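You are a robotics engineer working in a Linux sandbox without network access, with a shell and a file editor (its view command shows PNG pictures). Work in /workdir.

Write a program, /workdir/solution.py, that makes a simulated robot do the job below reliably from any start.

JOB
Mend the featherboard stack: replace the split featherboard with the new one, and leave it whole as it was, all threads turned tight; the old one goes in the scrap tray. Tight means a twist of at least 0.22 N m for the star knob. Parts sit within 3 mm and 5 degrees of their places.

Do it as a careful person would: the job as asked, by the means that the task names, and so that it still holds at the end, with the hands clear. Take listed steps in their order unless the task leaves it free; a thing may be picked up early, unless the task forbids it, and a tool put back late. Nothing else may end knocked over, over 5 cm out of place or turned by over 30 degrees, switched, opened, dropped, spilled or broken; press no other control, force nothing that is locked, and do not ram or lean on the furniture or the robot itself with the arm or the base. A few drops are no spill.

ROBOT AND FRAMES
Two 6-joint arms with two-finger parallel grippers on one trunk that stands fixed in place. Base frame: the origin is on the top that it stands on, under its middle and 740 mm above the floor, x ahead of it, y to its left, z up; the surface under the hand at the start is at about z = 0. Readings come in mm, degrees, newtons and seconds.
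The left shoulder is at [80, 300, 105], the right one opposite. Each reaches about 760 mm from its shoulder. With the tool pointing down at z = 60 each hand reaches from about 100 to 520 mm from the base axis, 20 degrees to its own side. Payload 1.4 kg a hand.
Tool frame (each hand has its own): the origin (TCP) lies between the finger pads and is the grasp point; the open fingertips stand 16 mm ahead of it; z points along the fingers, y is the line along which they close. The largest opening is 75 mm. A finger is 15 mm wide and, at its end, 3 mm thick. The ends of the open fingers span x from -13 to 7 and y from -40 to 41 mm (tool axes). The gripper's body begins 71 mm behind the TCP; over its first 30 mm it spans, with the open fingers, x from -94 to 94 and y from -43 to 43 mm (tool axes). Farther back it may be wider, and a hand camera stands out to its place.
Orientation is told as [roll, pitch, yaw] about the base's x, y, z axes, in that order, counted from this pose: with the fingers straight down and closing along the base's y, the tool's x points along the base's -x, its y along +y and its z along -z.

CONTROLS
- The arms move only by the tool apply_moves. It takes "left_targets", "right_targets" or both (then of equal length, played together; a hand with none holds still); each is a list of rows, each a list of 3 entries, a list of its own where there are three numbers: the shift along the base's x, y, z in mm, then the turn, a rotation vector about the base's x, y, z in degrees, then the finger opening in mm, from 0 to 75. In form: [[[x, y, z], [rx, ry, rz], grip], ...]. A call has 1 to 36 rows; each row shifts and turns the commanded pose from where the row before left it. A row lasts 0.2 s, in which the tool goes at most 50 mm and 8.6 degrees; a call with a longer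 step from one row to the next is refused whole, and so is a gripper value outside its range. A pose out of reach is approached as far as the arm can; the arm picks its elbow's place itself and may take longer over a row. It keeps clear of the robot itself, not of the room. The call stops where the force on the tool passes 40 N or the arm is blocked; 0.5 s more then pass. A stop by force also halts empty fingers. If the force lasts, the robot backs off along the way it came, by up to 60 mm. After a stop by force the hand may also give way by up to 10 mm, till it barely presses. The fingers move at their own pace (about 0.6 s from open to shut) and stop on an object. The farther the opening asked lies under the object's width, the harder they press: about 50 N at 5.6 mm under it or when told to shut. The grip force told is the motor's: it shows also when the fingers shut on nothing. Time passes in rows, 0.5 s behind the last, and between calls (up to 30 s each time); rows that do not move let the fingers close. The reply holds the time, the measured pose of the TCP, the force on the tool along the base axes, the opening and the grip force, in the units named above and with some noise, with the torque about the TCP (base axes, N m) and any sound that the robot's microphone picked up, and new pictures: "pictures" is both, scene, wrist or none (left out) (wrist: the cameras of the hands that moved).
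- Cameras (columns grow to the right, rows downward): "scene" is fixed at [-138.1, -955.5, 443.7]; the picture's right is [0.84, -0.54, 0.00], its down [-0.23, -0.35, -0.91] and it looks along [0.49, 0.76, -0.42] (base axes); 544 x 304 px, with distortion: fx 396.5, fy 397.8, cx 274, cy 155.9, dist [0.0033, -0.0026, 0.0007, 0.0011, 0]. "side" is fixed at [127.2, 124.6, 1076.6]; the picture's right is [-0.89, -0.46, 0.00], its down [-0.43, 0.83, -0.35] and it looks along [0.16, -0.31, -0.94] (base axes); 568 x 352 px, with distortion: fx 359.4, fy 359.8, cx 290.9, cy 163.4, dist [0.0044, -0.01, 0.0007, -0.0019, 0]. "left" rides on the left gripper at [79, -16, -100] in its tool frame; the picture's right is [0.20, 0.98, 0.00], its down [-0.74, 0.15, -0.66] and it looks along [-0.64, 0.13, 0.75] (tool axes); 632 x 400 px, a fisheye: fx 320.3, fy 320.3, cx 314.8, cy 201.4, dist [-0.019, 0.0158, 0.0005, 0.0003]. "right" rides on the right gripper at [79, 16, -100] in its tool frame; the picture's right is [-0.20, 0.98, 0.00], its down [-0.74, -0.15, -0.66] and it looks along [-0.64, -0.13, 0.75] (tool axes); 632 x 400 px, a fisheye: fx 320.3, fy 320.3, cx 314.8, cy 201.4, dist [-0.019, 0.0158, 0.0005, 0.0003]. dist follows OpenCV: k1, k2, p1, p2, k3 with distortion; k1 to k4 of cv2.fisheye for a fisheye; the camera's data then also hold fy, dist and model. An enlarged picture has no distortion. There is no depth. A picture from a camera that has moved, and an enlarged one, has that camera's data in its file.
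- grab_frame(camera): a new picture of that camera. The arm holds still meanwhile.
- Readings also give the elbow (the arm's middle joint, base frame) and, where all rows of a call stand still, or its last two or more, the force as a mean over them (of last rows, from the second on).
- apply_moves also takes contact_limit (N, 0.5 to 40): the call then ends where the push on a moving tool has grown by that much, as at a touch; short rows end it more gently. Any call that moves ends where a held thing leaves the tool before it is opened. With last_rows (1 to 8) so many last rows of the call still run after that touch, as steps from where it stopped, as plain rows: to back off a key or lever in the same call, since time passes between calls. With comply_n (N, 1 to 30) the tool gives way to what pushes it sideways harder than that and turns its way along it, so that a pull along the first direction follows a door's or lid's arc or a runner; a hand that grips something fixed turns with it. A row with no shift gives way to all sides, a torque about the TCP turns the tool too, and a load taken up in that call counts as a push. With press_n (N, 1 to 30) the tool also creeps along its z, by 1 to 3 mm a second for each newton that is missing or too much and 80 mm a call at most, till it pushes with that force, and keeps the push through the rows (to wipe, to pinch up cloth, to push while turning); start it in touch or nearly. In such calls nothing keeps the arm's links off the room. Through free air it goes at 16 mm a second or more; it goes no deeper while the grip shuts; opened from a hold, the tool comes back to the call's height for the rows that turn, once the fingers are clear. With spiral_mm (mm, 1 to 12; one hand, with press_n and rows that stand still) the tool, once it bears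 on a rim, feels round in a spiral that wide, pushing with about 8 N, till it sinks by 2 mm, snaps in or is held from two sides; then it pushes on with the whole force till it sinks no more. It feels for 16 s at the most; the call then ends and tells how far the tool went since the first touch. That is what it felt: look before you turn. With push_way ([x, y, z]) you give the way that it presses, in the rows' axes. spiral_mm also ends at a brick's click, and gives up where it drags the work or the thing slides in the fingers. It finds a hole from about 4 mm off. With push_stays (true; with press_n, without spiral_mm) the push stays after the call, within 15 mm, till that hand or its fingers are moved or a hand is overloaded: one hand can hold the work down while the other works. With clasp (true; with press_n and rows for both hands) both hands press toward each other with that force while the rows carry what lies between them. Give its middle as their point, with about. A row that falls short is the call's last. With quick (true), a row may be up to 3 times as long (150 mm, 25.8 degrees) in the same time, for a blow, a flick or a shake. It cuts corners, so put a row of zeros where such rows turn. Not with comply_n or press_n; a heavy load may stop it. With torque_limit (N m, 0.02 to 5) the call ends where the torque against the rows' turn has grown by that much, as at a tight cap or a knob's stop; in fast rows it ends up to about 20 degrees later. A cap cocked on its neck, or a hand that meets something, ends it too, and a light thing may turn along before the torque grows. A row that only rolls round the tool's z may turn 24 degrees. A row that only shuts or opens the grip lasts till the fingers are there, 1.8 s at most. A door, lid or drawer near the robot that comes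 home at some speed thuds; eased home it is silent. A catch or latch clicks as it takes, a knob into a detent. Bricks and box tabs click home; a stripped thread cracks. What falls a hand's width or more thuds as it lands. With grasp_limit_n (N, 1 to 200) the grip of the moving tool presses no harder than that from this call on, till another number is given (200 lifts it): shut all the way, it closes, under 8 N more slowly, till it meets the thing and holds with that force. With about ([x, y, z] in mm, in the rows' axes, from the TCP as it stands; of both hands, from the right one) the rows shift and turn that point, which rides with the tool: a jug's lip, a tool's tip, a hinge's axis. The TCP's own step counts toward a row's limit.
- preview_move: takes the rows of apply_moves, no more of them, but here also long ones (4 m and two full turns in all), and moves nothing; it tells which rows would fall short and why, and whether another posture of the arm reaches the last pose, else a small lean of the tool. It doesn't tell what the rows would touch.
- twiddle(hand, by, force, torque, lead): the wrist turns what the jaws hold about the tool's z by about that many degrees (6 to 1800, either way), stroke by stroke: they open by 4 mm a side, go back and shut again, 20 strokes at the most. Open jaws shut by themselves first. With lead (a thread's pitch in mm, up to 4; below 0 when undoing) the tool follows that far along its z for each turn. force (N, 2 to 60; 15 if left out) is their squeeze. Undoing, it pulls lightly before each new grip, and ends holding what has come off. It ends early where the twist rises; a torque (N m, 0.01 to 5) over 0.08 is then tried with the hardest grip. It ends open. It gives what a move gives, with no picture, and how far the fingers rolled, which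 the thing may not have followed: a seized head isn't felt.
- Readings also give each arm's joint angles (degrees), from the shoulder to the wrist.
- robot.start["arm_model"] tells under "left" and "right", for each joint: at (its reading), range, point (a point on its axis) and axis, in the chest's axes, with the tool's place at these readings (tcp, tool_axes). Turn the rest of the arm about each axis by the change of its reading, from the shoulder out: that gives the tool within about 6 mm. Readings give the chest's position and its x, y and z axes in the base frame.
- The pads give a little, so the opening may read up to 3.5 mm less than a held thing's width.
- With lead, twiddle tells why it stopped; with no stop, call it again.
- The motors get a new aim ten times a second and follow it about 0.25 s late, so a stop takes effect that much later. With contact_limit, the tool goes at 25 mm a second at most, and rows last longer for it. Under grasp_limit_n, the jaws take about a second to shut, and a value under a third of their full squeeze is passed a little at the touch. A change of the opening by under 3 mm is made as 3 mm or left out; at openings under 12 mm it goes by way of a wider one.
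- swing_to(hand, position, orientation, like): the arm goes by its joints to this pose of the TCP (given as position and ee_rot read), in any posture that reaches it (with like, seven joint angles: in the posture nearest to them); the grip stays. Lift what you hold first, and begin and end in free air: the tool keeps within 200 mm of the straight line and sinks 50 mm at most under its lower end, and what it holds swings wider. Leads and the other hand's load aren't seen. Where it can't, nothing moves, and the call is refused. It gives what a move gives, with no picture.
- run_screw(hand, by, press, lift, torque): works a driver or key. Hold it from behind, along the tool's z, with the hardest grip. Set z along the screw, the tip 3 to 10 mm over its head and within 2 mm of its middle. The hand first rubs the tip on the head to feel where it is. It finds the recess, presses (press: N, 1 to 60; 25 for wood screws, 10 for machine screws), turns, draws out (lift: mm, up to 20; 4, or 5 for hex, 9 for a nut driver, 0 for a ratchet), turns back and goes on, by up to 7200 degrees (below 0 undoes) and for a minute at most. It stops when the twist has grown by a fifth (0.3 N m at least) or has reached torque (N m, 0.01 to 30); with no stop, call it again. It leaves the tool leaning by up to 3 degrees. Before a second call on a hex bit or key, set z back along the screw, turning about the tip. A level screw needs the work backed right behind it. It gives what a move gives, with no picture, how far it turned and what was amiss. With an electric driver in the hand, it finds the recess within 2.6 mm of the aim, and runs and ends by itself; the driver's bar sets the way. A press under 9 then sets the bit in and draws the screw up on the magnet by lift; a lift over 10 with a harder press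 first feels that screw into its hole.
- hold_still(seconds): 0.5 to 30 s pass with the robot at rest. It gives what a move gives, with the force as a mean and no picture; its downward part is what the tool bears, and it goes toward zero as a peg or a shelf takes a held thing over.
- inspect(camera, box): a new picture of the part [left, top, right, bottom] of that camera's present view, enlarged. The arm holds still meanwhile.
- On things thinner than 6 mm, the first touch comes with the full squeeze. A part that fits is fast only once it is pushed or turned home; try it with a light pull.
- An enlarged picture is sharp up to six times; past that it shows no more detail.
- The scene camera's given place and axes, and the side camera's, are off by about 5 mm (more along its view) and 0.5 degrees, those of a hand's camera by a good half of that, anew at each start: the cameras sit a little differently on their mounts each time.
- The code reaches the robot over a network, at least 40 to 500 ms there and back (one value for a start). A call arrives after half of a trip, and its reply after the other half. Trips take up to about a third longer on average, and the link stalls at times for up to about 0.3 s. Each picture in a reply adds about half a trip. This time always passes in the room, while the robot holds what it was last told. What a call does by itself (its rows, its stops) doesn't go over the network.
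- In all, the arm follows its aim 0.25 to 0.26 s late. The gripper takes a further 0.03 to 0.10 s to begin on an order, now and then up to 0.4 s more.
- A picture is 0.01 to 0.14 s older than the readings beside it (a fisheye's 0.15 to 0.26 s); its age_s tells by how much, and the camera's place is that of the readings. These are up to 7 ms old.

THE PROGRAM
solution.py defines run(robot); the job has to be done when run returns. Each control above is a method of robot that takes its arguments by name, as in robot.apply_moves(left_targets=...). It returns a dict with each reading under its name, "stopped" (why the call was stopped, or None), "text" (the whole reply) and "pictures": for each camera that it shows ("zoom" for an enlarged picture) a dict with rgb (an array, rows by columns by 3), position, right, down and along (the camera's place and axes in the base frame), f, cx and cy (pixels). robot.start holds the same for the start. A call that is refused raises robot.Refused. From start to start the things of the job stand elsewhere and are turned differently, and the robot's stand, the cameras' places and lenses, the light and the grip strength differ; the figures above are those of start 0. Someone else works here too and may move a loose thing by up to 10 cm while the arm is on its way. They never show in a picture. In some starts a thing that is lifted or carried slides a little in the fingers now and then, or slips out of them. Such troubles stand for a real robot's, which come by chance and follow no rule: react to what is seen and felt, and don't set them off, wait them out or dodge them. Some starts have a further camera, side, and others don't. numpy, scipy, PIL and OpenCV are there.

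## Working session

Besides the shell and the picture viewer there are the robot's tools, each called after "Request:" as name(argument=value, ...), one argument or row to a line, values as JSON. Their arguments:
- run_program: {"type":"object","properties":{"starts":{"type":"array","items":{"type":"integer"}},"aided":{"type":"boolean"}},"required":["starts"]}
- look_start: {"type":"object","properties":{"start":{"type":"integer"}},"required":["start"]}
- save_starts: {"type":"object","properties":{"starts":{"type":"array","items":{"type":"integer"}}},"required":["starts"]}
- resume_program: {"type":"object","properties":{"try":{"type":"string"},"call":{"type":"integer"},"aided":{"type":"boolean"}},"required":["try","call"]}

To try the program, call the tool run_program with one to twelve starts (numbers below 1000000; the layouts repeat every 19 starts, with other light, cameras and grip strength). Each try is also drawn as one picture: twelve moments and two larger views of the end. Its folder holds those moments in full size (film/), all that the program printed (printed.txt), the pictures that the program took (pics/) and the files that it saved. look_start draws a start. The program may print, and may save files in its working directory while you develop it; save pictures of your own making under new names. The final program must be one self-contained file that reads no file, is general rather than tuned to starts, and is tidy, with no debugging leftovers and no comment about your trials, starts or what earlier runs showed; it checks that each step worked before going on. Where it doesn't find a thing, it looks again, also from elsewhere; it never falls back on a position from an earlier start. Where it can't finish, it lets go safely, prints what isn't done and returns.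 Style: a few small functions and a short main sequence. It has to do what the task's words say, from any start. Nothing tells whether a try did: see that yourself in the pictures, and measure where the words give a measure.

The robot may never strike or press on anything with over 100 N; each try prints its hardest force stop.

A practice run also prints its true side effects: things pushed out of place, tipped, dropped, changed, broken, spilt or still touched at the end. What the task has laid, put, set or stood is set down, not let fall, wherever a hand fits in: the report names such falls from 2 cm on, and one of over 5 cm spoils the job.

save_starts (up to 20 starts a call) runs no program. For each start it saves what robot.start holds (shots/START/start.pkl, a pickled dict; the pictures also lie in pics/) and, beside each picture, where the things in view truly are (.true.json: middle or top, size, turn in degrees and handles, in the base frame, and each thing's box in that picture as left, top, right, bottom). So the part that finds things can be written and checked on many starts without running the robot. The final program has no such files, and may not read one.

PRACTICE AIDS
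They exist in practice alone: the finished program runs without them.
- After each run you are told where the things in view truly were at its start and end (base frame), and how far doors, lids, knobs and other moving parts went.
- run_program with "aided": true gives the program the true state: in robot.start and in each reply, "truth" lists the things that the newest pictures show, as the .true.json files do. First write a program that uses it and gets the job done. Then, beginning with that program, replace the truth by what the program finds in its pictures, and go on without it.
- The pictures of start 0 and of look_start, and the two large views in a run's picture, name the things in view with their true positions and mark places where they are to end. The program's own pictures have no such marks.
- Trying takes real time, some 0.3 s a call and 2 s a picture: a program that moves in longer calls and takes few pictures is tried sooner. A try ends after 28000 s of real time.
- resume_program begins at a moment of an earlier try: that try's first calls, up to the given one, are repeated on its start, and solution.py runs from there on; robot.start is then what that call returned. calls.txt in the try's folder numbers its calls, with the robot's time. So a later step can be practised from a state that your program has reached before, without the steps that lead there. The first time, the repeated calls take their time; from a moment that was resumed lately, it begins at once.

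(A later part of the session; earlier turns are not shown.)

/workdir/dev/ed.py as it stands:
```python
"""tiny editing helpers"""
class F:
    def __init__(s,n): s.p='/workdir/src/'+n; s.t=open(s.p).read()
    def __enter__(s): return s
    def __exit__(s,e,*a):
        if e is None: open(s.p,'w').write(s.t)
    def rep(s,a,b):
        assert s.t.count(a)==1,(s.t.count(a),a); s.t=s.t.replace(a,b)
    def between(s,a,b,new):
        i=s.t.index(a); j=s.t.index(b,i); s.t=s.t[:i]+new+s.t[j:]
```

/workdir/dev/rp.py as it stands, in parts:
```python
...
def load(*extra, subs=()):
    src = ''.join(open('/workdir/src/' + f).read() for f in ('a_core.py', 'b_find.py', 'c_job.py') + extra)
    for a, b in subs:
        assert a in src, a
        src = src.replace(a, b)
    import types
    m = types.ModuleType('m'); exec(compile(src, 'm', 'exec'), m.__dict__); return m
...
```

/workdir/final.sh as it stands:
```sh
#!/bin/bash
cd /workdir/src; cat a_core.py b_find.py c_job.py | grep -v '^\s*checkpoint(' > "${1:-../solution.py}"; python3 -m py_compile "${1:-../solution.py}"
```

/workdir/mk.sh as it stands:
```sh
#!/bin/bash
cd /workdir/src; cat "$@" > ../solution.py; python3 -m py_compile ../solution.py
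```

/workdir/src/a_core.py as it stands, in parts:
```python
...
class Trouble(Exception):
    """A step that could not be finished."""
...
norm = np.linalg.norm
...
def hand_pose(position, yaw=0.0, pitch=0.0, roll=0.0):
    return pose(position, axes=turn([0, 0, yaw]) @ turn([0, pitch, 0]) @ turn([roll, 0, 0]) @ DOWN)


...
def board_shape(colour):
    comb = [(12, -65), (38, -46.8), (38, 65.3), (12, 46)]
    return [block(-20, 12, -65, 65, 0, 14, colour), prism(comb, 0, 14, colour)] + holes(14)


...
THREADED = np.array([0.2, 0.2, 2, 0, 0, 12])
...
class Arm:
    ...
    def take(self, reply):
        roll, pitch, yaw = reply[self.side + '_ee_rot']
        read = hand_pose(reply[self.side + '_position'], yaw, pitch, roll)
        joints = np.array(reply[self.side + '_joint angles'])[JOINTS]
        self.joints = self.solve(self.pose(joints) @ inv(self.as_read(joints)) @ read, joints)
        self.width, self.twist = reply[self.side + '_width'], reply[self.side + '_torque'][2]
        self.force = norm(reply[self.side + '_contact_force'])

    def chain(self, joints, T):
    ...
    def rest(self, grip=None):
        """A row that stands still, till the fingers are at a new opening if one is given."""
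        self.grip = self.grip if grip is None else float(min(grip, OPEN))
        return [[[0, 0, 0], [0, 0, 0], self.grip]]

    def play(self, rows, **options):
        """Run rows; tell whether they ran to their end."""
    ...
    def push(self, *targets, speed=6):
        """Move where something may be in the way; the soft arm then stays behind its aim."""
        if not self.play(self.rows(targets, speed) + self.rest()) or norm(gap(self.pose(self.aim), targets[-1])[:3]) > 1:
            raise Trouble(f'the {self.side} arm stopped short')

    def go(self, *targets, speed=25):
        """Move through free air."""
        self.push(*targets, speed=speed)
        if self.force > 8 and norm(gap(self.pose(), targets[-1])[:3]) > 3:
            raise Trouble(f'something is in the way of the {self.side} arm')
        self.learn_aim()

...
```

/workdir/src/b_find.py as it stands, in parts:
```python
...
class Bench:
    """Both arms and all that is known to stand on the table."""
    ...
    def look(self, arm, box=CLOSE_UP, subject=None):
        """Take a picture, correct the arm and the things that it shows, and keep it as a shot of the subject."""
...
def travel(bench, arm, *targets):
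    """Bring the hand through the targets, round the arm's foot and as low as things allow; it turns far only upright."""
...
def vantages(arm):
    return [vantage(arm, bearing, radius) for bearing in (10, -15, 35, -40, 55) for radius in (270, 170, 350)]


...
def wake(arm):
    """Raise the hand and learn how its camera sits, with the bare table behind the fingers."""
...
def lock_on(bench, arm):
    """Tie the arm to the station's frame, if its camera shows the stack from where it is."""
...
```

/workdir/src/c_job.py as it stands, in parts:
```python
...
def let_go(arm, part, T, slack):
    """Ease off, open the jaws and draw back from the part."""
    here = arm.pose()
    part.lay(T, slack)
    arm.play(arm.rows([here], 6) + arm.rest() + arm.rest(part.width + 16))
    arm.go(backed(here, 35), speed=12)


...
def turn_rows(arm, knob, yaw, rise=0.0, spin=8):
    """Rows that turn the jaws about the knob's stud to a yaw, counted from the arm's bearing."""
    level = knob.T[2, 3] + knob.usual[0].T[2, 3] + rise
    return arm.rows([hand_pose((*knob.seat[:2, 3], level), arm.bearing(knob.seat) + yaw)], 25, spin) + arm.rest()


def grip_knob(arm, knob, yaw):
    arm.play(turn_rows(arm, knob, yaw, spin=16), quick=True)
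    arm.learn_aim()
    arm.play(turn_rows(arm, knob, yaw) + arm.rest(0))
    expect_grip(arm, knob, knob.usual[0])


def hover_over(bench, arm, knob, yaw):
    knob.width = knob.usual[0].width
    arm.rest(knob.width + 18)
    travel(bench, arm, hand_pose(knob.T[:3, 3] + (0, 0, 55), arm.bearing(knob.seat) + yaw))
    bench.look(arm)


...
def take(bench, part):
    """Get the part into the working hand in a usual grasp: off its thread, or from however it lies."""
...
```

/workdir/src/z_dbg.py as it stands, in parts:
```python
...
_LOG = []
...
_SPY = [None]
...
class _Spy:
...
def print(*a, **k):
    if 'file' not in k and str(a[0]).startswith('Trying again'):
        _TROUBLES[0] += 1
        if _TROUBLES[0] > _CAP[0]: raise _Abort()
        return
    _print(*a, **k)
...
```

```bash
cd /workdir && ./mk.sh a_core.py b_find.py c_job.py z_dbg.py && cat > src/x18.py <<'EOF'

def run(robot):
    first = pickle.load(open(f'/workdir/shots/{_START}/start.pkl', 'rb'))
    spy = _SPY[0] = _Spy(robot); now = robot.start; spy.start = first
    _LOG.append(('start', {}, first))
    bench = Bench(spy); arm = bench.worker
    arm.take(now); arm.aim = arm.last_look = arm.joints; arm.rest(75)
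    bench.split.solids = board_shape('wood')
    arm.play(arm.rest(75))
    wake(arm)
    for place in vantages(arm):
        arm.go(place)
        if lock_on(bench, arm): break
    for side in (-1, 1):
        travel(bench, arm, hand_pose((0, 45 * side, 125), 60 * side)); bench.look(arm, None); bench.look(arm)
    def yaw(knob):
        r = spy.grab_frame(camera='right')
        y0 = [t['centre'][1] for t in r['truth'] if t['name'] == 'clamp bar'][0]
        return [t.get('yaw') for t in r['truth'] if t['name'] == 'star knob' and abs(t['centre'][1] - y0 - knob.seat[1, 3]) < 10]
    for knob in bench.knobs:
        hover_over(bench, arm, knob, 90)
        free = []
        for a in range(88, 66, -4):
            arm.play(turn_rows(arm, knob, a, 55)); free.append(arm.twist)
        print('free air', free)
        hover_over(bench, arm, knob, 90); print('before', yaw(knob))
        grip_knob(arm, knob, 90); out = [(arm.twist, *yaw(knob))]
        a = 90
        while arm.twist < 0.7 and a > 30:
            a -= 2; arm.play(turn_rows(arm, knob, a)); out.append((arm.twist, *yaw(knob)))
        print('twist/yaw', out)
        let_go(arm, knob, knob.T, THREADED)
EOF
```

```text
(no output)
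```

Request:
run_program(
  starts=[315],
  aided=true,
)

```text
start 315: the program ran to its end; ended at 1008 s after 556 calls; force stops 0; side effects: none; picture: runs/054_start315/film.png
truly, at the start (base frame, mm): new featherboard middle [321.0, 16.0, 7.0], turned 137.0 degrees; spacer block middle [350.0, -250.0, 29.0], turned -90.0 degrees; red featherboard middle [359.0, -250.0, 45.0], turned -90.0 degrees; clamp bar middle [350.0, -250.0, 56.0], turned -90.0 degrees; star knob middle [350.0, -210.0, 73.0], turned -90.0 degrees; star knob middle [350.0, -290.0, 73.0], turned -90.0 degrees; split featherboard middle [359.0, -250.0, 13.0], turned -90.0 degrees; scrap tray top [345.0, -540.0, 4.0], turned -90.0 degrees; leaflet middle [656.0, -239.0, 133.0], turned -92.0 degrees; scrap tray middle [345.0, -540.0, 16.0], turned -90.0 degrees
truly, at the end (base frame, mm): new featherboard middle [360.0, -249.0, 13.0], turned -90.0 degrees; spacer block middle [350.0, -250.0, 29.0], turned -90.0 degrees; red featherboard middle [360.0, -250.0, 45.0], turned -90.0 degrees; clamp bar middle [350.0, -250.0, 56.0], turned -90.0 degrees; star knob middle [350.0, -210.0, 73.0], turned 69.0 degrees; star knob middle [350.0, -290.0, 73.0], turned -129.0 degrees; split featherboard middle [345.0, -541.0, 11.0], turned -90.0 degrees; scrap tray top [345.0, -540.0, 4.0], turned -90.0 degrees; scrap tray middle [345.0, -540.0, 16.0], turned -90.0 degrees; leaflet middle [656.0, -239.0, 133.0], turned -92.0 degrees
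The stack is mended and the split featherboard is in the scrap tray.
```

```bash
cd /workdir && sed -n '252,270p;330,343p' runs/052_start315/calls.txt | tr '\n' ';'; cat > solution.py <<'EOF'
def run(robot):
    print(robot.start.get('stopped')); print(robot.start['text'])
EOF
```

```text
252 461.2 s inspect;253 462.5 s apply_moves;254 463.5 s apply_moves;255 463.5 s inspect;256 464.9 s apply_moves;257 465.8 s apply_moves;258 466.9 s apply_moves;259 467.0 s inspect;260 469.4 s apply_moves;261 471.6 s apply_moves;262 471.6 s inspect;263 473.9 s apply_moves;264 475.3 s apply_moves;265 476.9 s apply_moves;266 478.1 s apply_moves;267 480.4 s apply_moves;268 480.5 s grab_frame;269 484.8 s apply_moves;270 484.9 s grab_frame;330 572.6 s inspect;331 573.9 s apply_moves;332 573.9 s inspect;333 576.3 s apply_moves;334 578.5 s apply_moves;335 578.6 s inspect;336 581.1 s apply_moves;337 582.3 s apply_moves;338 583.9 s apply_moves;339 584.9 s apply_moves;340 586.8 s apply_moves;341 586.9 s grab_frame;342 591.5 s apply_moves;343 591.6 s grab_frame;
```

Request:
resume_program(
  try="052_start315",
  call=263,
)

```text
start 315: the program ran to its end; ended at 474 s after 0 calls; force stops 0; side effects: none; picture: runs/055_start315/film.png
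truly, at the start (base frame, mm): new featherboard middle [321.0, 16.0, 7.0], turned 137.0 degrees; spacer block middle [350.0, -250.0, 29.0], turned -90.0 degrees; red featherboard middle [359.0, -250.0, 45.0], turned -90.0 degrees; clamp bar middle [350.0, -250.0, 56.0], turned -90.0 degrees; star knob middle [350.0, -210.0, 73.0], turned -90.0 degrees; star knob middle [350.0, -290.0, 73.0], turned -90.0 degrees; split featherboard middle [359.0, -250.0, 13.0], turned -90.0 degrees; scrap tray top [345.0, -540.0, 4.0], turned -90.0 degrees; leaflet middle [656.0, -239.0, 133.0], turned -92.0 degrees; scrap tray middle [345.0, -540.0, 16.0], turned -90.0 degrees
truly, at the end (base frame, mm): new featherboard middle [316.0, -16.0, 7.0], turned 109.0 degrees; spacer block middle [230.0, -249.0, 9.0], turned -90.0 degrees; red featherboard middle [229.0, -94.0, 7.0], turned -60.0 degrees; clamp bar middle [240.0, -400.0, 4.0], turned -90.0 degrees; star knob middle [390.0, -109.0, 13.0], turned 90.0 degrees; star knob middle [381.0, -388.0, 13.0], turned 89.0 degrees; split featherboard middle [344.0, -541.0, 11.0], turned -90.0 degrees; scrap tray top [345.0, -540.0, 4.0], turned -90.0 degrees; leaflet middle [656.0, -239.0, 133.0], turned -92.0 degrees
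stopped in row 8 (right hand): the held thing left the tool; the commanded pose is now the measured one
time: 473.9
left_position: [399.2, 296.7, 118.2]
left_ee_rot: [-0.3, 0.8, 0.0]
left_contact_force: [0.4, -0.2, -0.4]
left_torque: [0.0, 0.02, 0.0]
left_width: 75.0
left_finger_force: 0.1
left_joint angles: [0.4, 25.7, 0.0, 74.7, 80.4, 89.7, 0.4]
left_elbow: [193.9, 299.0, 343.0]
right_position: [311.8, -31.4, 64.3]
right_ee_rot: [-2.4, -0.6, 87.5]
right_contact_force: [0.8, 1.7, 0.1]
right_torque: [0.02, -0.04, 0.0]
right_width: 0.0
right_finger_force: 36.6
right_joint angles: [51.6, 28.1, 0.0, 83.2, 66.8, 91.6, -35.9]
right_elbow: [149.9, -187.1, 338.0]
right joints allow a turn about the tool's z of: [160.0, -80.0]
chest position: [0.1, -0.0, 105.1]
chest axes: [[1.0, 0.0, 0.0], [0.0, 1.0, 0.0], [0.0, 0.0, 1.0]]
stopped in row 8 (right hand): the held thing left the tool; the commanded pose is now the measured one
```

Request:
resume_program(
  try="052_start315",
  call=336,
)

```text
start 315: the program ran to its end; ended at 582 s after 0 calls; force stops 0; side effects: feather upper is still touched; picture: runs/056_start315/film.png
truly, at the start (base frame, mm): new featherboard middle [321.0, 16.0, 7.0], turned 137.0 degrees; spacer block middle [350.0, -250.0, 29.0], turned -90.0 degrees; red featherboard middle [359.0, -250.0, 45.0], turned -90.0 degrees; clamp bar middle [350.0, -250.0, 56.0], turned -90.0 degrees; star knob middle [350.0, -210.0, 73.0], turned -90.0 degrees; star knob middle [350.0, -290.0, 73.0], turned -90.0 degrees; split featherboard middle [359.0, -250.0, 13.0], turned -90.0 degrees; scrap tray top [345.0, -540.0, 4.0], turned -90.0 degrees; leaflet middle [656.0, -239.0, 133.0], turned -92.0 degrees; scrap tray middle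 [345.0, -540.0, 16.0], turned -90.0 degrees
truly, at the end (base frame, mm): new featherboard middle [359.0, -249.0, 13.0], turned -90.0 degrees; spacer block middle [351.0, -250.0, 29.0], turned -90.0 degrees; red featherboard middle [358.0, -249.0, 92.0], turned -90.0 degrees; clamp bar middle [240.0, -400.0, 4.0], turned -90.0 degrees; star knob middle [390.0, -109.0, 13.0], turned 90.0 degrees; star knob middle [381.0, -388.0, 13.0], turned 89.0 degrees; split featherboard middle [344.0, -541.0, 11.0], turned -90.0 degrees; scrap tray top [345.0, -540.0, 4.0], turned -90.0 degrees; leaflet middle [656.0, -239.0, 133.0], turned -92.0 degrees; scrap tray middle [345.0, -540.0, 16.0], turned -90.0 degrees
None
time: 582.3
left_position: [399.2, 296.8, 118.2]
left_ee_rot: [-0.3, 0.8, 0.0]
left_contact_force: [0.5, -0.2, -0.4]
left_torque: [0.0, 0.02, 0.0]
left_width: 75.0
left_finger_force: 0.1
left_joint angles: [0.3, 25.7, 0.0, 74.7, 80.4, 89.7, 0.4]
left_elbow: [193.9, 299.0, 343.0]
right_position: [357.0, -249.4, 104.4]
right_ee_rot: [-2.4, 1.1, 86.5]
right_contact_force: [-0.6, 0.2, -0.4]
right_torque: [0.01, -0.03, -0.02]
right_width: 57.2
right_finger_force: 50.6
right_joint angles: [18.5, 7.7, 0.0, 101.3, 69.2, 91.9, -68.0]
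right_elbow: [111.9, -282.1, 367.0]
right joints allow a turn about the tool's z of: [200.0, -50.0]
chest position: [0.1, -0.0, 105.1]
chest axes: [[1.0, 0.0, 0.0], [0.0, 1.0, 0.0], [0.0, 0.0, 1.0]]
```

```bash
cd /workdir && ls runs/052_start315/pics/*.png | sed 's/.*\///' | tr '\n' ' ' | cut -c1-1800; python3 - <<'EOF'
import glob
from PIL import Image
fs=sorted(glob.glob('/workdir/runs/052_start315/pics/*.png'))
fs=[f for f in fs if '/000_' not in f]
calls=[l.split() for l in open('/workdir/runs/052_start315/calls.txt')]
pc=[int(c[0]) for c in calls if c[3]!='apply_moves']
print(len(fs),len(pc))
m=dict(zip(pc,fs))
W=Image.new('RGB',(1264,800))
for i,c in enumerate((335,341,343,345)):
    W.paste(Image.open(m[c]).convert('RGB').resize((632,400)),((i%2)*632,(i//2)*400))
W.save('/tmp/m315.png')
EOF
```

```text
000_left.png 000_right.png 000_scene.png 000_side.png 003_zoom.png 006_right.png 009_right.png 010_zoom.png 013_right.png 014_zoom.png 016_right.png 019_right.png 021_right.png 024_right.png 026_right.png 029_right.png 032_zoom.png 117_zoom.png 119_zoom.png 125_zoom.png 127_zoom.png 202_zoom.png 204_zoom.png 210_zoom.png 212_zoom.png 217_zoom.png 220_zoom.png 224_zoom.png 226_zoom.png 231_zoom.png 233_zoom.png 236_zoom.png 239_zoom.png 242_zoom.png 244_zoom.png 249_zoom.png 251_zoom.png 256_zoom.png 259_zoom.png 262_zoom.png 264_zoom.png 269_zoom.png 271_zoom.png 275_zoom.png 278_zoom.png 281_zoom.png 283_right.png 285_zoom.png 290_zoom.png 294_zoom.png 297_zoom.png 301_zoom.png 304_zoom.png 310_right.png 313_right.png 315_right.png 317_zoom.png 321_zoom.png 326_zoom.png 329_zoom.png 332_zoom.png 334_zoom.png 344_zoom.png 346_zoom.png 349_zoom.png 351_zoom.png 355_zoom.png 357_zoom.png 359_zoom.png 369_zoom.png 371_zoom.png 375_zoom.png 378_zoom.png 381_zoom.png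 387_right.png 389_right.png 391_right.png 394_zoom.png 397_zoom.png 400_zoom.png 403_zoom.png 405_zoom.png 407_zoom.png 414_zoom.png 416_zoom.png 420_zoom.png 423_zoom.png 426_zoom.png 428_zoom.png 430_zoom.png 440_zoom.png 442_zoom.png 447_zoom.png 453_zoom.png 456_zoom.png 458_zoom.png 460_zoom.png 544_zoom.png 546_zoom.png 550_zoom.png 553_zoom.png 556_zoom.png 559_zoom.png 561_zoom.png 641_zoom.png 643_zoom.png 652_zoom.png 
103 103
```

View /tmp/m315.png

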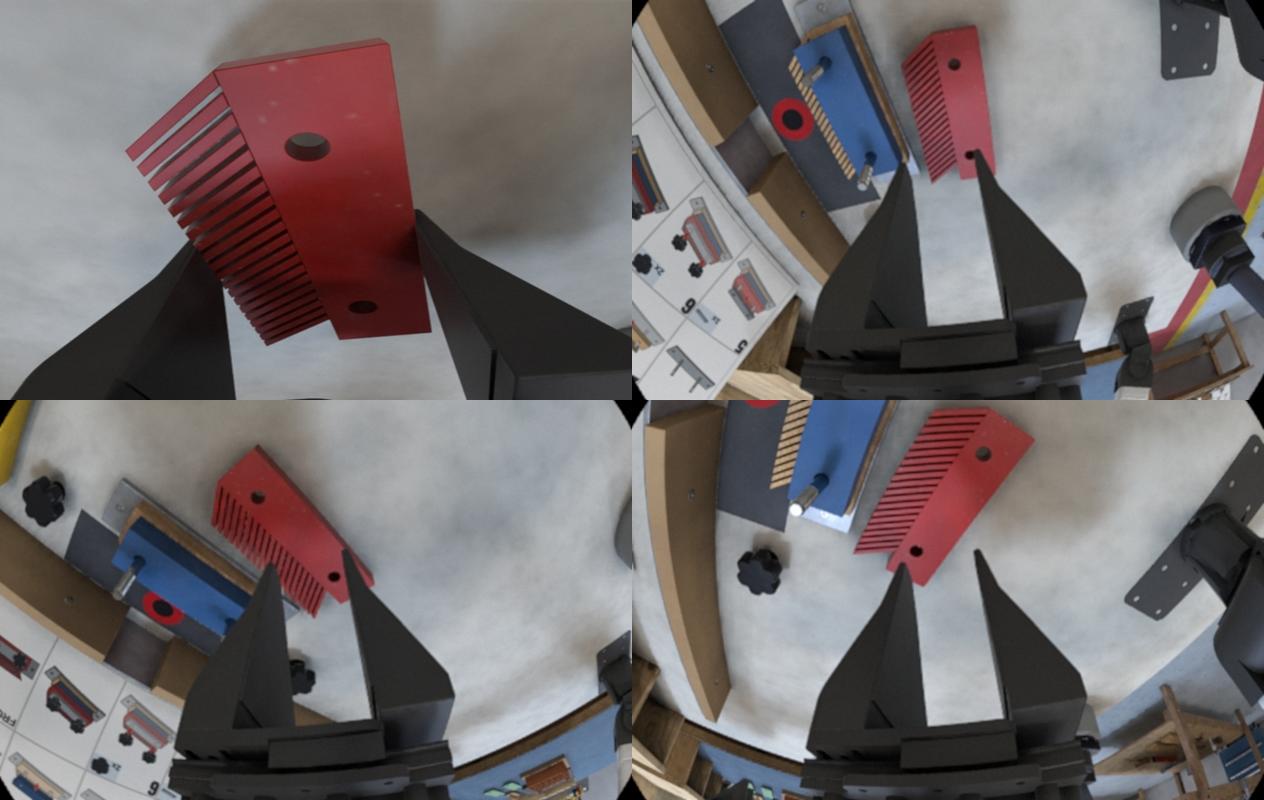

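```bash
cd /workdir && ./mk.sh a_core.py b_find.py c_job.py z_dbg.py x18.py && echo "_START = 314" >> solution.py
```

```text
(no output)
```

Request:
resume_program(
  try="052_start314",
  call=547,
  aided=true,
)

```text
start 314: the program ran to its end; ended at 1192 s after 66 calls; force stops 0; side effects: none; picture: runs/057_start314/film.png
truly, at the start (base frame, mm): new featherboard middle [211.0, -80.0, 7.0], turned -166.0 degrees; spacer block middle [350.0, -200.0, 29.0], turned -90.0 degrees; red featherboard middle [359.0, -200.0, 45.0], turned -90.0 degrees; clamp bar middle [350.0, -200.0, 56.0], turned -90.0 degrees; star knob middle [350.0, -160.0, 73.0], turned -90.0 degrees; star knob middle [350.0, -240.0, 73.0], turned -90.0 degrees; split featherboard middle [359.0, -200.0, 13.0], turned -90.0 degrees; scrap tray top [345.0, -490.0, 4.0], turned -90.0 degrees; scrap tray middle [345.0, -490.0, 16.0], turned -90.0 degrees; leaflet middle [663.0, -190.0, 133.0], turned -81.0 degrees
truly, at the end (base frame, mm): new featherboard middle [359.0, -200.0, 13.0], turned -90.0 degrees; spacer block middle [350.0, -200.0, 29.0], turned -90.0 degrees; red featherboard middle [360.0, -200.0, 45.0], turned -90.0 degrees; clamp bar middle [350.0, -201.0, 56.0], turned -90.0 degrees; star knob middle [350.0, -160.0, 73.0], turned 72.0 degrees; star knob middle [350.0, -240.0, 73.0], turned -93.0 degrees; split featherboard middle [345.0, -490.0, 11.0], turned -90.0 degrees; scrap tray top [345.0, -490.0, 4.0], turned -90.0 degrees; leaflet middle [663.0, -190.0, 133.0], turned -81.0 degrees; scrap tray middle [345.0, -490.0, 16.0], turned -90.0 degrees
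free air [0.01, 0.0, 0.01, 0.04, -0.01, 0.02]
before [-87.0]
twist/yaw [(-0.07, -87.0), (0.29, -87.0), (0.56, -87.0), (0.55, -88.0), (0.69, -89.0), (0.69, -91.0), (0.79, -93.0)]
free air [0.01, -0.01, -0.01, 0.01, 0.02, 0.06]
before [77.0]
twist/yaw [(0.03, 77.0), (0.23, 77.0), (0.53, 77.0), (0.58, 76.0), (0.66, 74.0), (0.72, 72.0)]
```

```bash
cd /workdir && sed -i 's/^_START = 314/_START = 304/' solution.py
```

```text
(no output)
```

Request:
resume_program(
  try="051_start304",
  call=545,
  aided=true,
)

```text
start 304: the program ran to its end; ended at 1243 s after 72 calls; force stops 0; side effects: none; picture: runs/058_start304/film.png
truly, at the start (base frame, mm): new featherboard middle [327.0, -47.0, 7.0], turned -3.0 degrees; spacer block middle [350.0, -250.0, 29.0], turned -90.0 degrees; red featherboard middle [359.0, -250.0, 45.0], turned -90.0 degrees; clamp bar middle [350.0, -250.0, 56.0], turned -90.0 degrees; star knob middle [350.0, -210.0, 73.0], turned -90.0 degrees; star knob middle [350.0, -290.0, 73.0], turned -90.0 degrees; split featherboard middle [359.0, -250.0, 13.0], turned -90.0 degrees; scrap tray top [345.0, -540.0, 4.0], turned -90.0 degrees; scrap tray middle [345.0, -540.0, 16.0], turned -90.0 degrees; leaflet middle [706.0, -225.0, 133.0], turned -88.0 degrees
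truly, at the end (base frame, mm): new featherboard middle [359.0, -249.0, 13.0], turned -90.0 degrees; spacer block middle [350.0, -251.0, 29.0], turned -90.0 degrees; red featherboard middle [360.0, -249.0, 45.0], turned -90.0 degrees; clamp bar middle [350.0, -251.0, 56.0], turned -90.0 degrees; star knob middle [350.0, -210.0, 73.0], turned -149.0 degrees; star knob middle [350.0, -290.0, 73.0], turned 167.0 degrees; split featherboard middle [345.0, -540.0, 11.0], turned -89.0 degrees; scrap tray top [345.0, -540.0, 4.0], turned -90.0 degrees; scrap tray middle [345.0, -540.0, 16.0], turned -90.0 degrees; leaflet middle [706.0, -225.0, 133.0], turned -88.0 degrees
free air [0.0, 0.03, 0.03, -0.01, -0.02, 0.01]
before [174.0]
twist/yaw [(0.07, 174.0), (0.15, 174.0), (0.55, 173.0), (0.6, 172.0), (0.64, 171.0), (0.69, 169.0), (0.63, 168.0), (0.73, 167.0)]
free air [-0.02, 0.03, 0.01, 0.02, 0.0, 0.01]
before [-141.0]
twist/yaw [(0.06, -141.0), (0.24, -141.0), (0.47, -142.0), (0.54, -143.0), (0.61, -144.0), (0.67, -146.0), (0.69, -148.0), (0.71, -149.0)]
```

```bash
cd /workdir && python3 - <<'EOF'
import sys; sys.path.insert(0,'dev')
from ed import F
with F('a_core.py') as f:
    f.rep("""        self.force = norm(reply[self.side + '_contact_force'])
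""","""        self.force, self.stopped = norm(reply[self.side + '_contact_force']), reply.get('stopped')
""")
    f.rep("""            raise Trouble(f'the {self.side} arm stopped short')""","""            raise Trouble(f'the {self.side} arm stopped short ({self.stopped or "out of reach"})')""")
EOF
./final.sh && diff final_v1.py solution.py; cp solution.py final_v2.py; grep -nE "checkpoint|truth|open\(|pickle|_START|_p\(" solution.py
```

```text
515c515
<         self.force = norm(reply[self.side + '_contact_force'])
---
>         self.force, self.stopped = norm(reply[self.side + '_contact_force']), reply.get('stopped')
631c631
<             raise Trouble(f'the {self.side} arm stopped short')
---
>             raise Trouble(f'the {self.side} arm stopped short ({self.stopped or "out of reach"})')
```

Request:
run_program(
  starts=[400,401,402,403,404,405,406,407,408,409],
)

```text
start 400: the program ran to its end; ended at 1229 s after 574 calls; force stops 0; side effects: none; picture: runs/059_start400/film.png
truly, at the start (base frame, mm): new featherboard middle [259.0, -264.0, 7.0], turned 99.0 degrees; spacer block middle [350.0, -250.0, 29.0], turned -90.0 degrees; red featherboard middle [359.0, -250.0, 45.0], turned -90.0 degrees; clamp bar middle [350.0, -250.0, 56.0], turned -90.0 degrees; star knob middle [350.0, -210.0, 73.0], turned -90.0 degrees; star knob middle [350.0, -290.0, 73.0], turned -90.0 degrees; split featherboard middle [359.0, -250.0, 13.0], turned -90.0 degrees; scrap tray top [345.0, -540.0, 4.0], turned -90.0 degrees; scrap tray middle [345.0, -540.0, 16.0], turned -90.0 degrees; leaflet middle [703.0, -261.0, 133.0], turned -89.0 degrees
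truly, at the end (base frame, mm): new featherboard middle [359.0, -249.0, 13.0], turned -90.0 degrees; spacer block middle [350.0, -251.0, 29.0], turned -90.0 degrees; red featherboard middle [359.0, -250.0, 45.0], turned -90.0 degrees; clamp bar middle [351.0, -251.0, 56.0], turned -90.0 degrees; star knob middle [350.0, -210.0, 73.0], turned 69.0 degrees; star knob middle [350.0, -290.0, 73.0], turned -127.0 degrees; split featherboard middle [344.0, -542.0, 11.0], turned -89.0 degrees; scrap tray top [345.0, -540.0, 4.0], turned -90.0 degrees; scrap tray middle [345.0, -540.0, 16.0], turned -90.0 degrees; leaflet middle [703.0, -261.0, 133.0], turned -89.0 degrees
Trying again: the right arm stopped short (stopped in row 11 (right hand): the held thing left the tool; the commanded pose is now the measured one).
The stack is mended and the split featherboard is in the scrap tray.

start 401: the program ran to its end; ended at 1136 s after 601 calls; force stops 0; side effects: none; picture: runs/059_start401/film.png
truly, at the start (base frame, mm): new featherboard middle [221.0, -143.0, 7.0], turned 63.0 degrees; spacer block middle [350.0, -200.0, 29.0], turned -90.0 degrees; red featherboard middle [359.0, -200.0, 45.0], turned -90.0 degrees; clamp bar middle [350.0, -200.0, 56.0], turned -90.0 degrees; star knob middle [350.0, -160.0, 73.0], turned -90.0 degrees; star knob middle [350.0, -240.0, 73.0], turned -90.0 degrees; split featherboard middle [359.0, -200.0, 13.0], turned -90.0 degrees; scrap tray top [345.0, -490.0, 4.0], turned -90.0 degrees; scrap tray middle [345.0, -490.0, 16.0], turned -90.0 degrees; leaflet middle [653.0, -214.0, 133.0], turned -92.0 degrees
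truly, at the end (base frame, mm): new featherboard middle [359.0, -200.0, 13.0], turned -90.0 degrees; spacer block middle [349.0, -201.0, 29.0], turned -90.0 degrees; red featherboard middle [359.0, -200.0, 45.0], turned -90.0 degrees; clamp bar middle [351.0, -201.0, 56.0], turned -90.0 degrees; star knob middle [350.0, -160.0, 73.0], turned 78.0 degrees; star knob middle [350.0, -240.0, 73.0], turned -119.0 degrees; split featherboard middle [345.0, -492.0, 11.0], turned -90.0 degrees; scrap tray top [345.0, -490.0, 4.0], turned -90.0 degrees; scrap tray middle [345.0, -490.0, 16.0], turned -90.0 degrees; leaflet middle [653.0, -214.0, 133.0], turned -92.0 degrees
The stack is mended and the split featherboard is in the scrap tray.

start 402: the program ran to its end; ended at 983 s after 540 calls; force stops 0; side effects: none; picture: runs/059_start402/film.png
truly, at the start (base frame, mm): new featherboard middle [193.0, -186.0, 7.0], turned -112.0 degrees; spacer block middle [350.0, -250.0, 29.0], turned -90.0 degrees; red featherboard middle [359.0, -250.0, 45.0], turned -90.0 degrees; clamp bar middle [350.0, -250.0, 56.0], turned -90.0 degrees; star knob middle [350.0, -210.0, 73.0], turned -90.0 degrees; star knob middle [350.0, -290.0, 73.0], turned -90.0 degrees; split featherboard middle [359.0, -250.0, 13.0], turned -90.0 degrees; scrap tray top [345.0, -540.0, 4.0], turned -90.0 degrees; scrap tray middle [345.0, -540.0, 16.0], turned -90.0 degrees; leaflet middle [689.0, -238.0, 133.0], turned -91.0 degrees
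truly, at the end (base frame, mm): new featherboard middle [359.0, -250.0, 13.0], turned -90.0 degrees; spacer block middle [350.0, -249.0, 29.0], turned -90.0 degrees; red featherboard middle [359.0, -250.0, 45.0], turned -90.0 degrees; clamp bar middle [350.0, -251.0, 56.0], turned -90.0 degrees; star knob middle [350.0, -210.0, 73.0], turned 76.0 degrees; star knob middle [350.0, -290.0, 73.0], turned -125.0 degrees; split featherboard middle [345.0, -543.0, 11.0], turned -90.0 degrees; scrap tray top [345.0, -540.0, 4.0], turned -90.0 degrees; scrap tray middle [345.0, -540.0, 16.0], turned -90.0 degrees; leaflet middle [689.0, -238.0, 133.0], turned -91.0 degrees
The stack is mended and the split featherboard is in the scrap tray.

start 403: the program ran to its end; ended at 1119 s after 559 calls; force stops 0; side effects: none; picture: runs/059_start403/film.png
truly, at the start (base frame, mm): new featherboard middle [315.0, -58.0, 7.0], turned 135.0 degrees; spacer block middle [350.0, -250.0, 29.0], turned -90.0 degrees; red featherboard middle [359.0, -250.0, 45.0], turned -90.0 degrees; clamp bar middle [350.0, -250.0, 56.0], turned -90.0 degrees; star knob middle [350.0, -210.0, 73.0], turned -90.0 degrees; star knob middle [350.0, -290.0, 73.0], turned -90.0 degrees; split featherboard middle [359.0, -250.0, 13.0], turned -90.0 degrees; scrap tray top [345.0, -540.0, 4.0], turned -90.0 degrees; scrap tray middle [345.0, -540.0, 16.0], turned -90.0 degrees; leaflet middle [673.0, -224.0, 133.0], turned -94.0 degrees
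truly, at the end (base frame, mm): new featherboard middle [359.0, -250.0, 13.0], turned -90.0 degrees; spacer block middle [350.0, -249.0, 29.0], turned -90.0 degrees; red featherboard middle [359.0, -250.0, 45.0], turned -90.0 degrees; clamp bar middle [351.0, -250.0, 56.0], turned -90.0 degrees; star knob middle [350.0, -210.0, 73.0], turned 71.0 degrees; star knob middle [350.0, -290.0, 73.0], turned 54.0 degrees; split featherboard middle [345.0, -543.0, 11.0], turned -91.0 degrees; scrap tray top [345.0, -540.0, 4.0], turned -90.0 degrees; scrap tray middle [345.0, -540.0, 16.0], turned -90.0 degrees; leaflet middle [673.0, -224.0, 133.0], turned -94.0 degrees
Trying again: the star knob is not where it should be.
The stack is mended and the split featherboard is in the scrap tray.

start 404: the program ran to its end; ended at 1367 s after 718 calls; force stops 0; side effects: none; picture: runs/059_start404/film.png
truly, at the start (base frame, mm): new featherboard middle [254.0, -32.0, 7.0], turned -57.0 degrees; spacer block middle [350.0, -250.0, 29.0], turned -90.0 degrees; red featherboard middle [359.0, -250.0, 45.0], turned -90.0 degrees; clamp bar middle [350.0, -250.0, 56.0], turned -90.0 degrees; star knob middle [350.0, -210.0, 73.0], turned -90.0 degrees; star knob middle [350.0, -290.0, 73.0], turned -90.0 degrees; split featherboard middle [359.0, -250.0, 13.0], turned -90.0 degrees; scrap tray top [345.0, -540.0, 4.0], turned -90.0 degrees; scrap tray middle [345.0, -540.0, 16.0], turned -90.0 degrees; leaflet middle [685.0, -232.0, 133.0], turned -86.0 degrees
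truly, at the end (base frame, mm): new featherboard middle [359.0, -250.0, 13.0], turned -90.0 degrees; spacer block middle [350.0, -249.0, 29.0], turned -90.0 degrees; red featherboard middle [359.0, -250.0, 45.0], turned -90.0 degrees; clamp bar middle [350.0, -251.0, 56.0], turned -90.0 degrees; star knob middle [350.0, -210.0, 73.0], turned -108.0 degrees; star knob middle [350.0, -290.0, 73.0], turned 7.0 degrees; split featherboard middle [344.0, -542.0, 11.0], turned -90.0 degrees; scrap tray top [345.0, -540.0, 4.0], turned -90.0 degrees; scrap tray middle [345.0, -540.0, 16.0], turned -90.0 degrees; leaflet middle [685.0, -232.0, 133.0], turned -86.0 degrees
The stack is mended and the split featherboard is in the scrap tray.

start 405: the program ran to its end; ended at 1216 s after 594 calls; force stops 0; side effects: none; picture: runs/059_start405/film.png
truly, at the start (base frame, mm): new featherboard middle [291.0, -17.0, 7.0], turned -26.0 degrees; spacer block middle [350.0, -200.0, 29.0], turned -90.0 degrees; red featherboard middle [359.0, -200.0, 45.0], turned -90.0 degrees; clamp bar middle [350.0, -200.0, 56.0], turned -90.0 degrees; star knob middle [350.0, -160.0, 73.0], turned -90.0 degrees; star knob middle [350.0, -240.0, 73.0], turned -90.0 degrees; split featherboard middle [359.0, -200.0, 13.0], turned -90.0 degrees; scrap tray top [345.0, -490.0, 4.0], turned -90.0 degrees; scrap tray middle [345.0, -490.0, 16.0], turned -90.0 degrees; leaflet middle [664.0, -188.0, 133.0], turned -94.0 degrees
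truly, at the end (base frame, mm): new featherboard middle [359.0, -200.0, 13.0], turned -90.0 degrees; spacer block middle [350.0, -200.0, 29.0], turned -89.0 degrees; red featherboard middle [359.0, -200.0, 45.0], turned -90.0 degrees; clamp bar middle [350.0, -200.0, 56.0], turned -90.0 degrees; star knob middle [350.0, -160.0, 73.0], turned -132.0 degrees; star knob middle [350.0, -240.0, 73.0], turned -119.0 degrees; split featherboard middle [345.0, -490.0, 11.0], turned -90.0 degrees; scrap tray top [345.0, -490.0, 4.0], turned -90.0 degrees; scrap tray middle [345.0, -490.0, 16.0], turned -90.0 degrees; leaflet middle [664.0, -188.0, 133.0], turned -94.0 degrees
Trying again: the spacer slipped out.
Trying again: the spacer slipped out.
The stack is mended and the split featherboard is in the scrap tray.

start 406: the program ran to its end; ended at 1052 s after 552 calls; force stops 0; side effects: none; picture: runs/059_start406/film.png
truly, at the start (base frame, mm): new featherboard middle [284.0, -52.0, 7.0], turned 171.0 degrees; spacer block middle [350.0, -250.0, 29.0], turned -90.0 degrees; red featherboard middle [359.0, -250.0, 45.0], turned -90.0 degrees; clamp bar middle [350.0, -250.0, 56.0], turned -90.0 degrees; star knob middle [350.0, -210.0, 73.0], turned -90.0 degrees; star knob middle [350.0, -290.0, 73.0], turned -90.0 degrees; split featherboard middle [359.0, -250.0, 13.0], turned -90.0 degrees; scrap tray top [345.0, -540.0, 4.0], turned -90.0 degrees; scrap tray middle [345.0, -540.0, 16.0], turned -90.0 degrees; leaflet middle [691.0, -283.0, 133.0], turned -92.0 degrees
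truly, at the end (base frame, mm): new featherboard middle [359.0, -250.0, 13.0], turned -90.0 degrees; spacer block middle [350.0, -250.0, 29.0], turned -90.0 degrees; red featherboard middle [359.0, -250.0, 45.0], turned -90.0 degrees; clamp bar middle [350.0, -251.0, 56.0], turned -90.0 degrees; star knob middle [350.0, -210.0, 73.0], turned 69.0 degrees; star knob middle [350.0, -290.0, 73.0], turned -132.0 degrees; split featherboard middle [345.0, -542.0, 11.0], turned -90.0 degrees; scrap tray top [345.0, -540.0, 4.0], turned -90.0 degrees; scrap tray middle [345.0, -540.0, 16.0], turned -90.0 degrees; leaflet middle [691.0, -283.0, 133.0], turned -92.0 degrees
The stack is mended and the split featherboard is in the scrap tray.

start 407: the program ran to its end; ended at 1088 s after 561 calls; force stops 0; side effects: none; picture: runs/059_start407/film.png
truly, at the start (base frame, mm): new featherboard middle [217.0, -26.0, 7.0], turned -73.0 degrees; spacer block middle [350.0, -300.0, 29.0], turned -90.0 degrees; red featherboard middle [359.0, -300.0, 45.0], turned -90.0 degrees; clamp bar middle [350.0, -300.0, 56.0], turned -90.0 degrees; star knob middle [350.0, -260.0, 73.0], turned -90.0 degrees; star knob middle [350.0, -340.0, 73.0], turned -90.0 degrees; split featherboard middle [359.0, -300.0, 13.0], turned -90.0 degrees; scrap tray top [345.0, -590.0, 4.0], turned -90.0 degrees; leaflet middle [670.0, -319.0, 133.0], turned -95.0 degrees; scrap tray middle [345.0, -590.0, 16.0], turned -90.0 degrees
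truly, at the end (base frame, mm): new featherboard middle [360.0, -300.0, 13.0], turned -90.0 degrees; spacer block middle [351.0, -299.0, 29.0], turned -90.0 degrees; red featherboard middle [359.0, -300.0, 45.0], turned -90.0 degrees; clamp bar middle [351.0, -301.0, 56.0], turned -90.0 degrees; star knob middle [350.0, -260.0, 73.0], turned 62.0 degrees; star knob middle [350.0, -340.0, 73.0], turned -137.0 degrees; split featherboard middle [344.0, -589.0, 11.0], turned -90.0 degrees; scrap tray top [345.0, -590.0, 4.0], turned -90.0 degrees; scrap tray middle [345.0, -590.0, 16.0], turned -90.0 degrees; leaflet middle [670.0, -319.0, 133.0], turned -95.0 degrees
The stack is mended and the split featherboard is in the scrap tray.

start 408: the program ran to its end; ended at 1106 s after 544 calls; force stops 0; side effects: none; picture: runs/059_start408/film.png
truly, at the start (base frame, mm): new featherboard middle [278.0, -64.0, 7.0], turned 84.0 degrees; spacer block middle [350.0, -250.0, 29.0], turned -90.0 degrees; red featherboard middle [359.0, -250.0, 45.0], turned -90.0 degrees; clamp bar middle [350.0, -250.0, 56.0], turned -90.0 degrees; star knob middle [350.0, -210.0, 73.0], turned -90.0 degrees; star knob middle [350.0, -290.0, 73.0], turned -90.0 degrees; split featherboard middle [359.0, -250.0, 13.0], turned -90.0 degrees; scrap tray top [345.0, -540.0, 4.0], turned -90.0 degrees; scrap tray middle [345.0, -540.0, 16.0], turned -90.0 degrees; leaflet middle [678.0, -240.0, 133.0], turned -103.0 degrees
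truly, at the end (base frame, mm): new featherboard middle [359.0, -249.0, 13.0], turned -90.0 degrees; spacer block middle [351.0, -250.0, 29.0], turned -90.0 degrees; red featherboard middle [360.0, -250.0, 45.0], turned -90.0 degrees; clamp bar middle [351.0, -251.0, 56.0], turned -90.0 degrees; star knob middle [350.0, -210.0, 73.0], turned -112.0 degrees; star knob middle [350.0, -290.0, 73.0], turned -98.0 degrees; split featherboard middle [345.0, -544.0, 11.0], turned -90.0 degrees; scrap tray top [345.0, -540.0, 4.0], turned -90.0 degrees; scrap tray middle [345.0, -540.0, 16.0], turned -90.0 degrees; leaflet middle [678.0, -240.0, 133.0], turned -103.0 degrees
The stack is mended and the split featherboard is in the scrap tray.

start 409: the program ran to its end; ended at 1157 s after 630 calls; force stops 0; side effects: none; picture: runs/059_start409/film.png
truly, at the start (base frame, mm): new featherboard middle [211.0, -80.0, 7.0], turned -166.0 degrees; spacer block middle [350.0, -200.0, 29.0], turned -90.0 degrees; red featherboard middle [359.0, -200.0, 45.0], turned -90.0 degrees; clamp bar middle [350.0, -200.0, 56.0], turned -90.0 degrees; star knob middle [350.0, -160.0, 73.0], turned -90.0 degrees; star knob middle [350.0, -240.0, 73.0], turned -90.0 degrees; split featherboard middle [359.0, -200.0, 13.0], turned -90.0 degrees; scrap tray top [345.0, -490.0, 4.0], turned -90.0 degrees; scrap tray middle [345.0, -490.0, 16.0], turned -90.0 degrees; leaflet middle [663.0, -190.0, 133.0], turned -81.0 degrees
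truly, at the end (base frame, mm): new featherboard middle [359.0, -201.0, 13.0], turned -90.0 degrees; spacer block middle [350.0, -199.0, 29.0], turned -90.0 degrees; red featherboard middle [359.0, -200.0, 45.0], turned -90.0 degrees; clamp bar middle [350.0, -200.0, 56.0], turned -90.0 degrees; star knob middle [350.0, -160.0, 73.0], turned 82.0 degrees; star knob middle [350.0, -240.0, 73.0], turned -116.0 degrees; split featherboard middle [343.0, -491.0, 11.0], turned -90.0 degrees; scrap tray top [345.0, -490.0, 4.0], turned -90.0 degrees; scrap tray middle [345.0, -490.0, 16.0], turned -90.0 degrees; leaflet middle [663.0, -190.0, 133.0], turned -81.0 degrees
Trying again: the red featherboard is not where it should be.
The stack is mended and the split featherboard is in the scrap tray.
```

```bash
cd /workdir; for s in 404 409 401 402; do echo "== $s"; awk '$4!="apply_moves"{ if ($1-p>12) printf "[%s..%s %ss] ", p, $1, int($2-t); p=$1; t=$2}' runs/059_start$s/calls.txt; echo; done; awk 'NR>355{printf "%.1f%s ", $2-t, ($4=="apply_moves"?"":"i")} {t=$2}' runs/059_start404/calls.txt
```

```text
== 404
[25..91 138s] [100..166 137s] [367..452 191s] [469..547 175s] [566..632 138s] [636..714 176s] 
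== 409
[25..91 141s] [100..166 139s] [382..398 21s] [447..525 179s] [538..615 179s] 
== 401
[25..91 144s] [100..166 143s] [347..360 18s] [375..388 15s] [388..469 188s] [508..585 180s] 
== 402
[25..91 136s] [100..166 136s] [357..436 174s] [451..525 169s] 
1.4 1.0 0.1i 1.4 0.1i 2.7 2.2 0.1i 3.4 0.1i 1.5 0.1i 1.6 1.0 1.0 1.0 1.6 1.0 5.4 1.4 3.2 2.0 1.0 5.4 1.4 3.3 1.9 1.0 5.4 1.0 1.4 3.3 1.4 1.0 5.4 1.4 3.2 2.1 1.0 5.4 1.4 3.2 1.4 1.0 5.5 1.4 3.2 1.9 1.0 5.4 1.5 3.2 2.0 1.2 5.4 1.4 3.3 1.8 1.1 5.4 1.4 3.2 2.1 1.0 5.4 1.4 3.3 1.9 1.0 5.4 1.4 3.2 1.9 1.0 5.4 1.4 3.3 2.1 1.0 5.8 1.5 3.2 2.0 1.0 1.8 1.0 1.0 1.0 1.0 1.1 1.0 1.0 1.0 1.0 1.4 1.4 0.1i 6.2 0.1i 1.5 1.0 0.1i 1.3 1.0 1.0 1.0 0.1i 2.4 2.2 0.1i 7.6 0.1i 1.1 0.1i 1.2 1.0 1.0 1.0 1.6 1.0 5.4 1.4 3.2 1.9 1.0 5.4 1.4 3.2 1.9 1.0 5.5 1.0 1.3 3.3 1.5 1.0 5.4 1.4 3.2 2.0 1.0 5.4 1.4 3.3 1.9 1.0 5.4 1.4 3.2 1.9 1.0 5.4 1.4 3.2 2.1 1.0 5.4 1.5 3.2 2.0 1.0 5.4 1.4 3.2 1.9 1.0 5.7 1.4 3.2 1.4 1.0 5.4 1.4 3.2 2.0 1.0 5.5 1.4 3.3 2.1 1.0 2.0 1.0 1.0 1.0 1.0 1.0 1.0 1.0 1.4 1.4 0.1i 2.7 0.1i 1.5 2.0 1.0 0.9 1.0 1.1 1.0 1.4 1.4 0.2i 1.7 1.5 1.0 1.7 0.1i 6.5 0.1i 1.4 2.0 3.2 1.0 1.4 3.2 1.9 3.3 1.0 1.4 3.3 1.9 3.2 1.0 1.4 3.2 2.1 3.3 1.0 1.4 3.2 1.9 3.2 1.1 1.4 3.2 1.9 3.2 1.0 1.4 3.3 1.8 3.4 1.0 1.5 3.2 1.9 3.3 1.0 1.4 3.2 1.9 3.4 1.1 1.4 3.2 1.9 3.2 1.0 1.4 3.2 2.0 3.2 1.0 1.4 3.2 1.4 3.2 1.0 1.4 3.3 1.9 3.2 1.0 1.4 0.1i 2.1 0.0i 2.0 0.1i 2.0 1.0 1.0 1.0 1.6 1.0 5.5 1.4 3.2 2.0 1.0 5.5 1.4 3.2 2.0 1.0 5.4 1.0 1.4 3.2 1.9 1.0 5.5 1.4 3.2 2.2 1.0 5.5 1.4 3.2 2.0 1.0 5.4 1.4 3.3 1.9 1.0 5.5 1.3 3.3 1.9 1.0 5.6 1.4 3.2 1.9 1.0 5.5 1.4 3.2 1.9 1.0 5.4 1.4 3.3 1.9 1.0 5.4 1.4 3.2 1.5 1.0 5.4 1.4 3.2 2.1 0.9 1.7 1.0 1.0 1.0 1.0 1.0 1.0 1.0 1.4 1.4 0.1i 1.5 1.6 1.0 2.8 
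```

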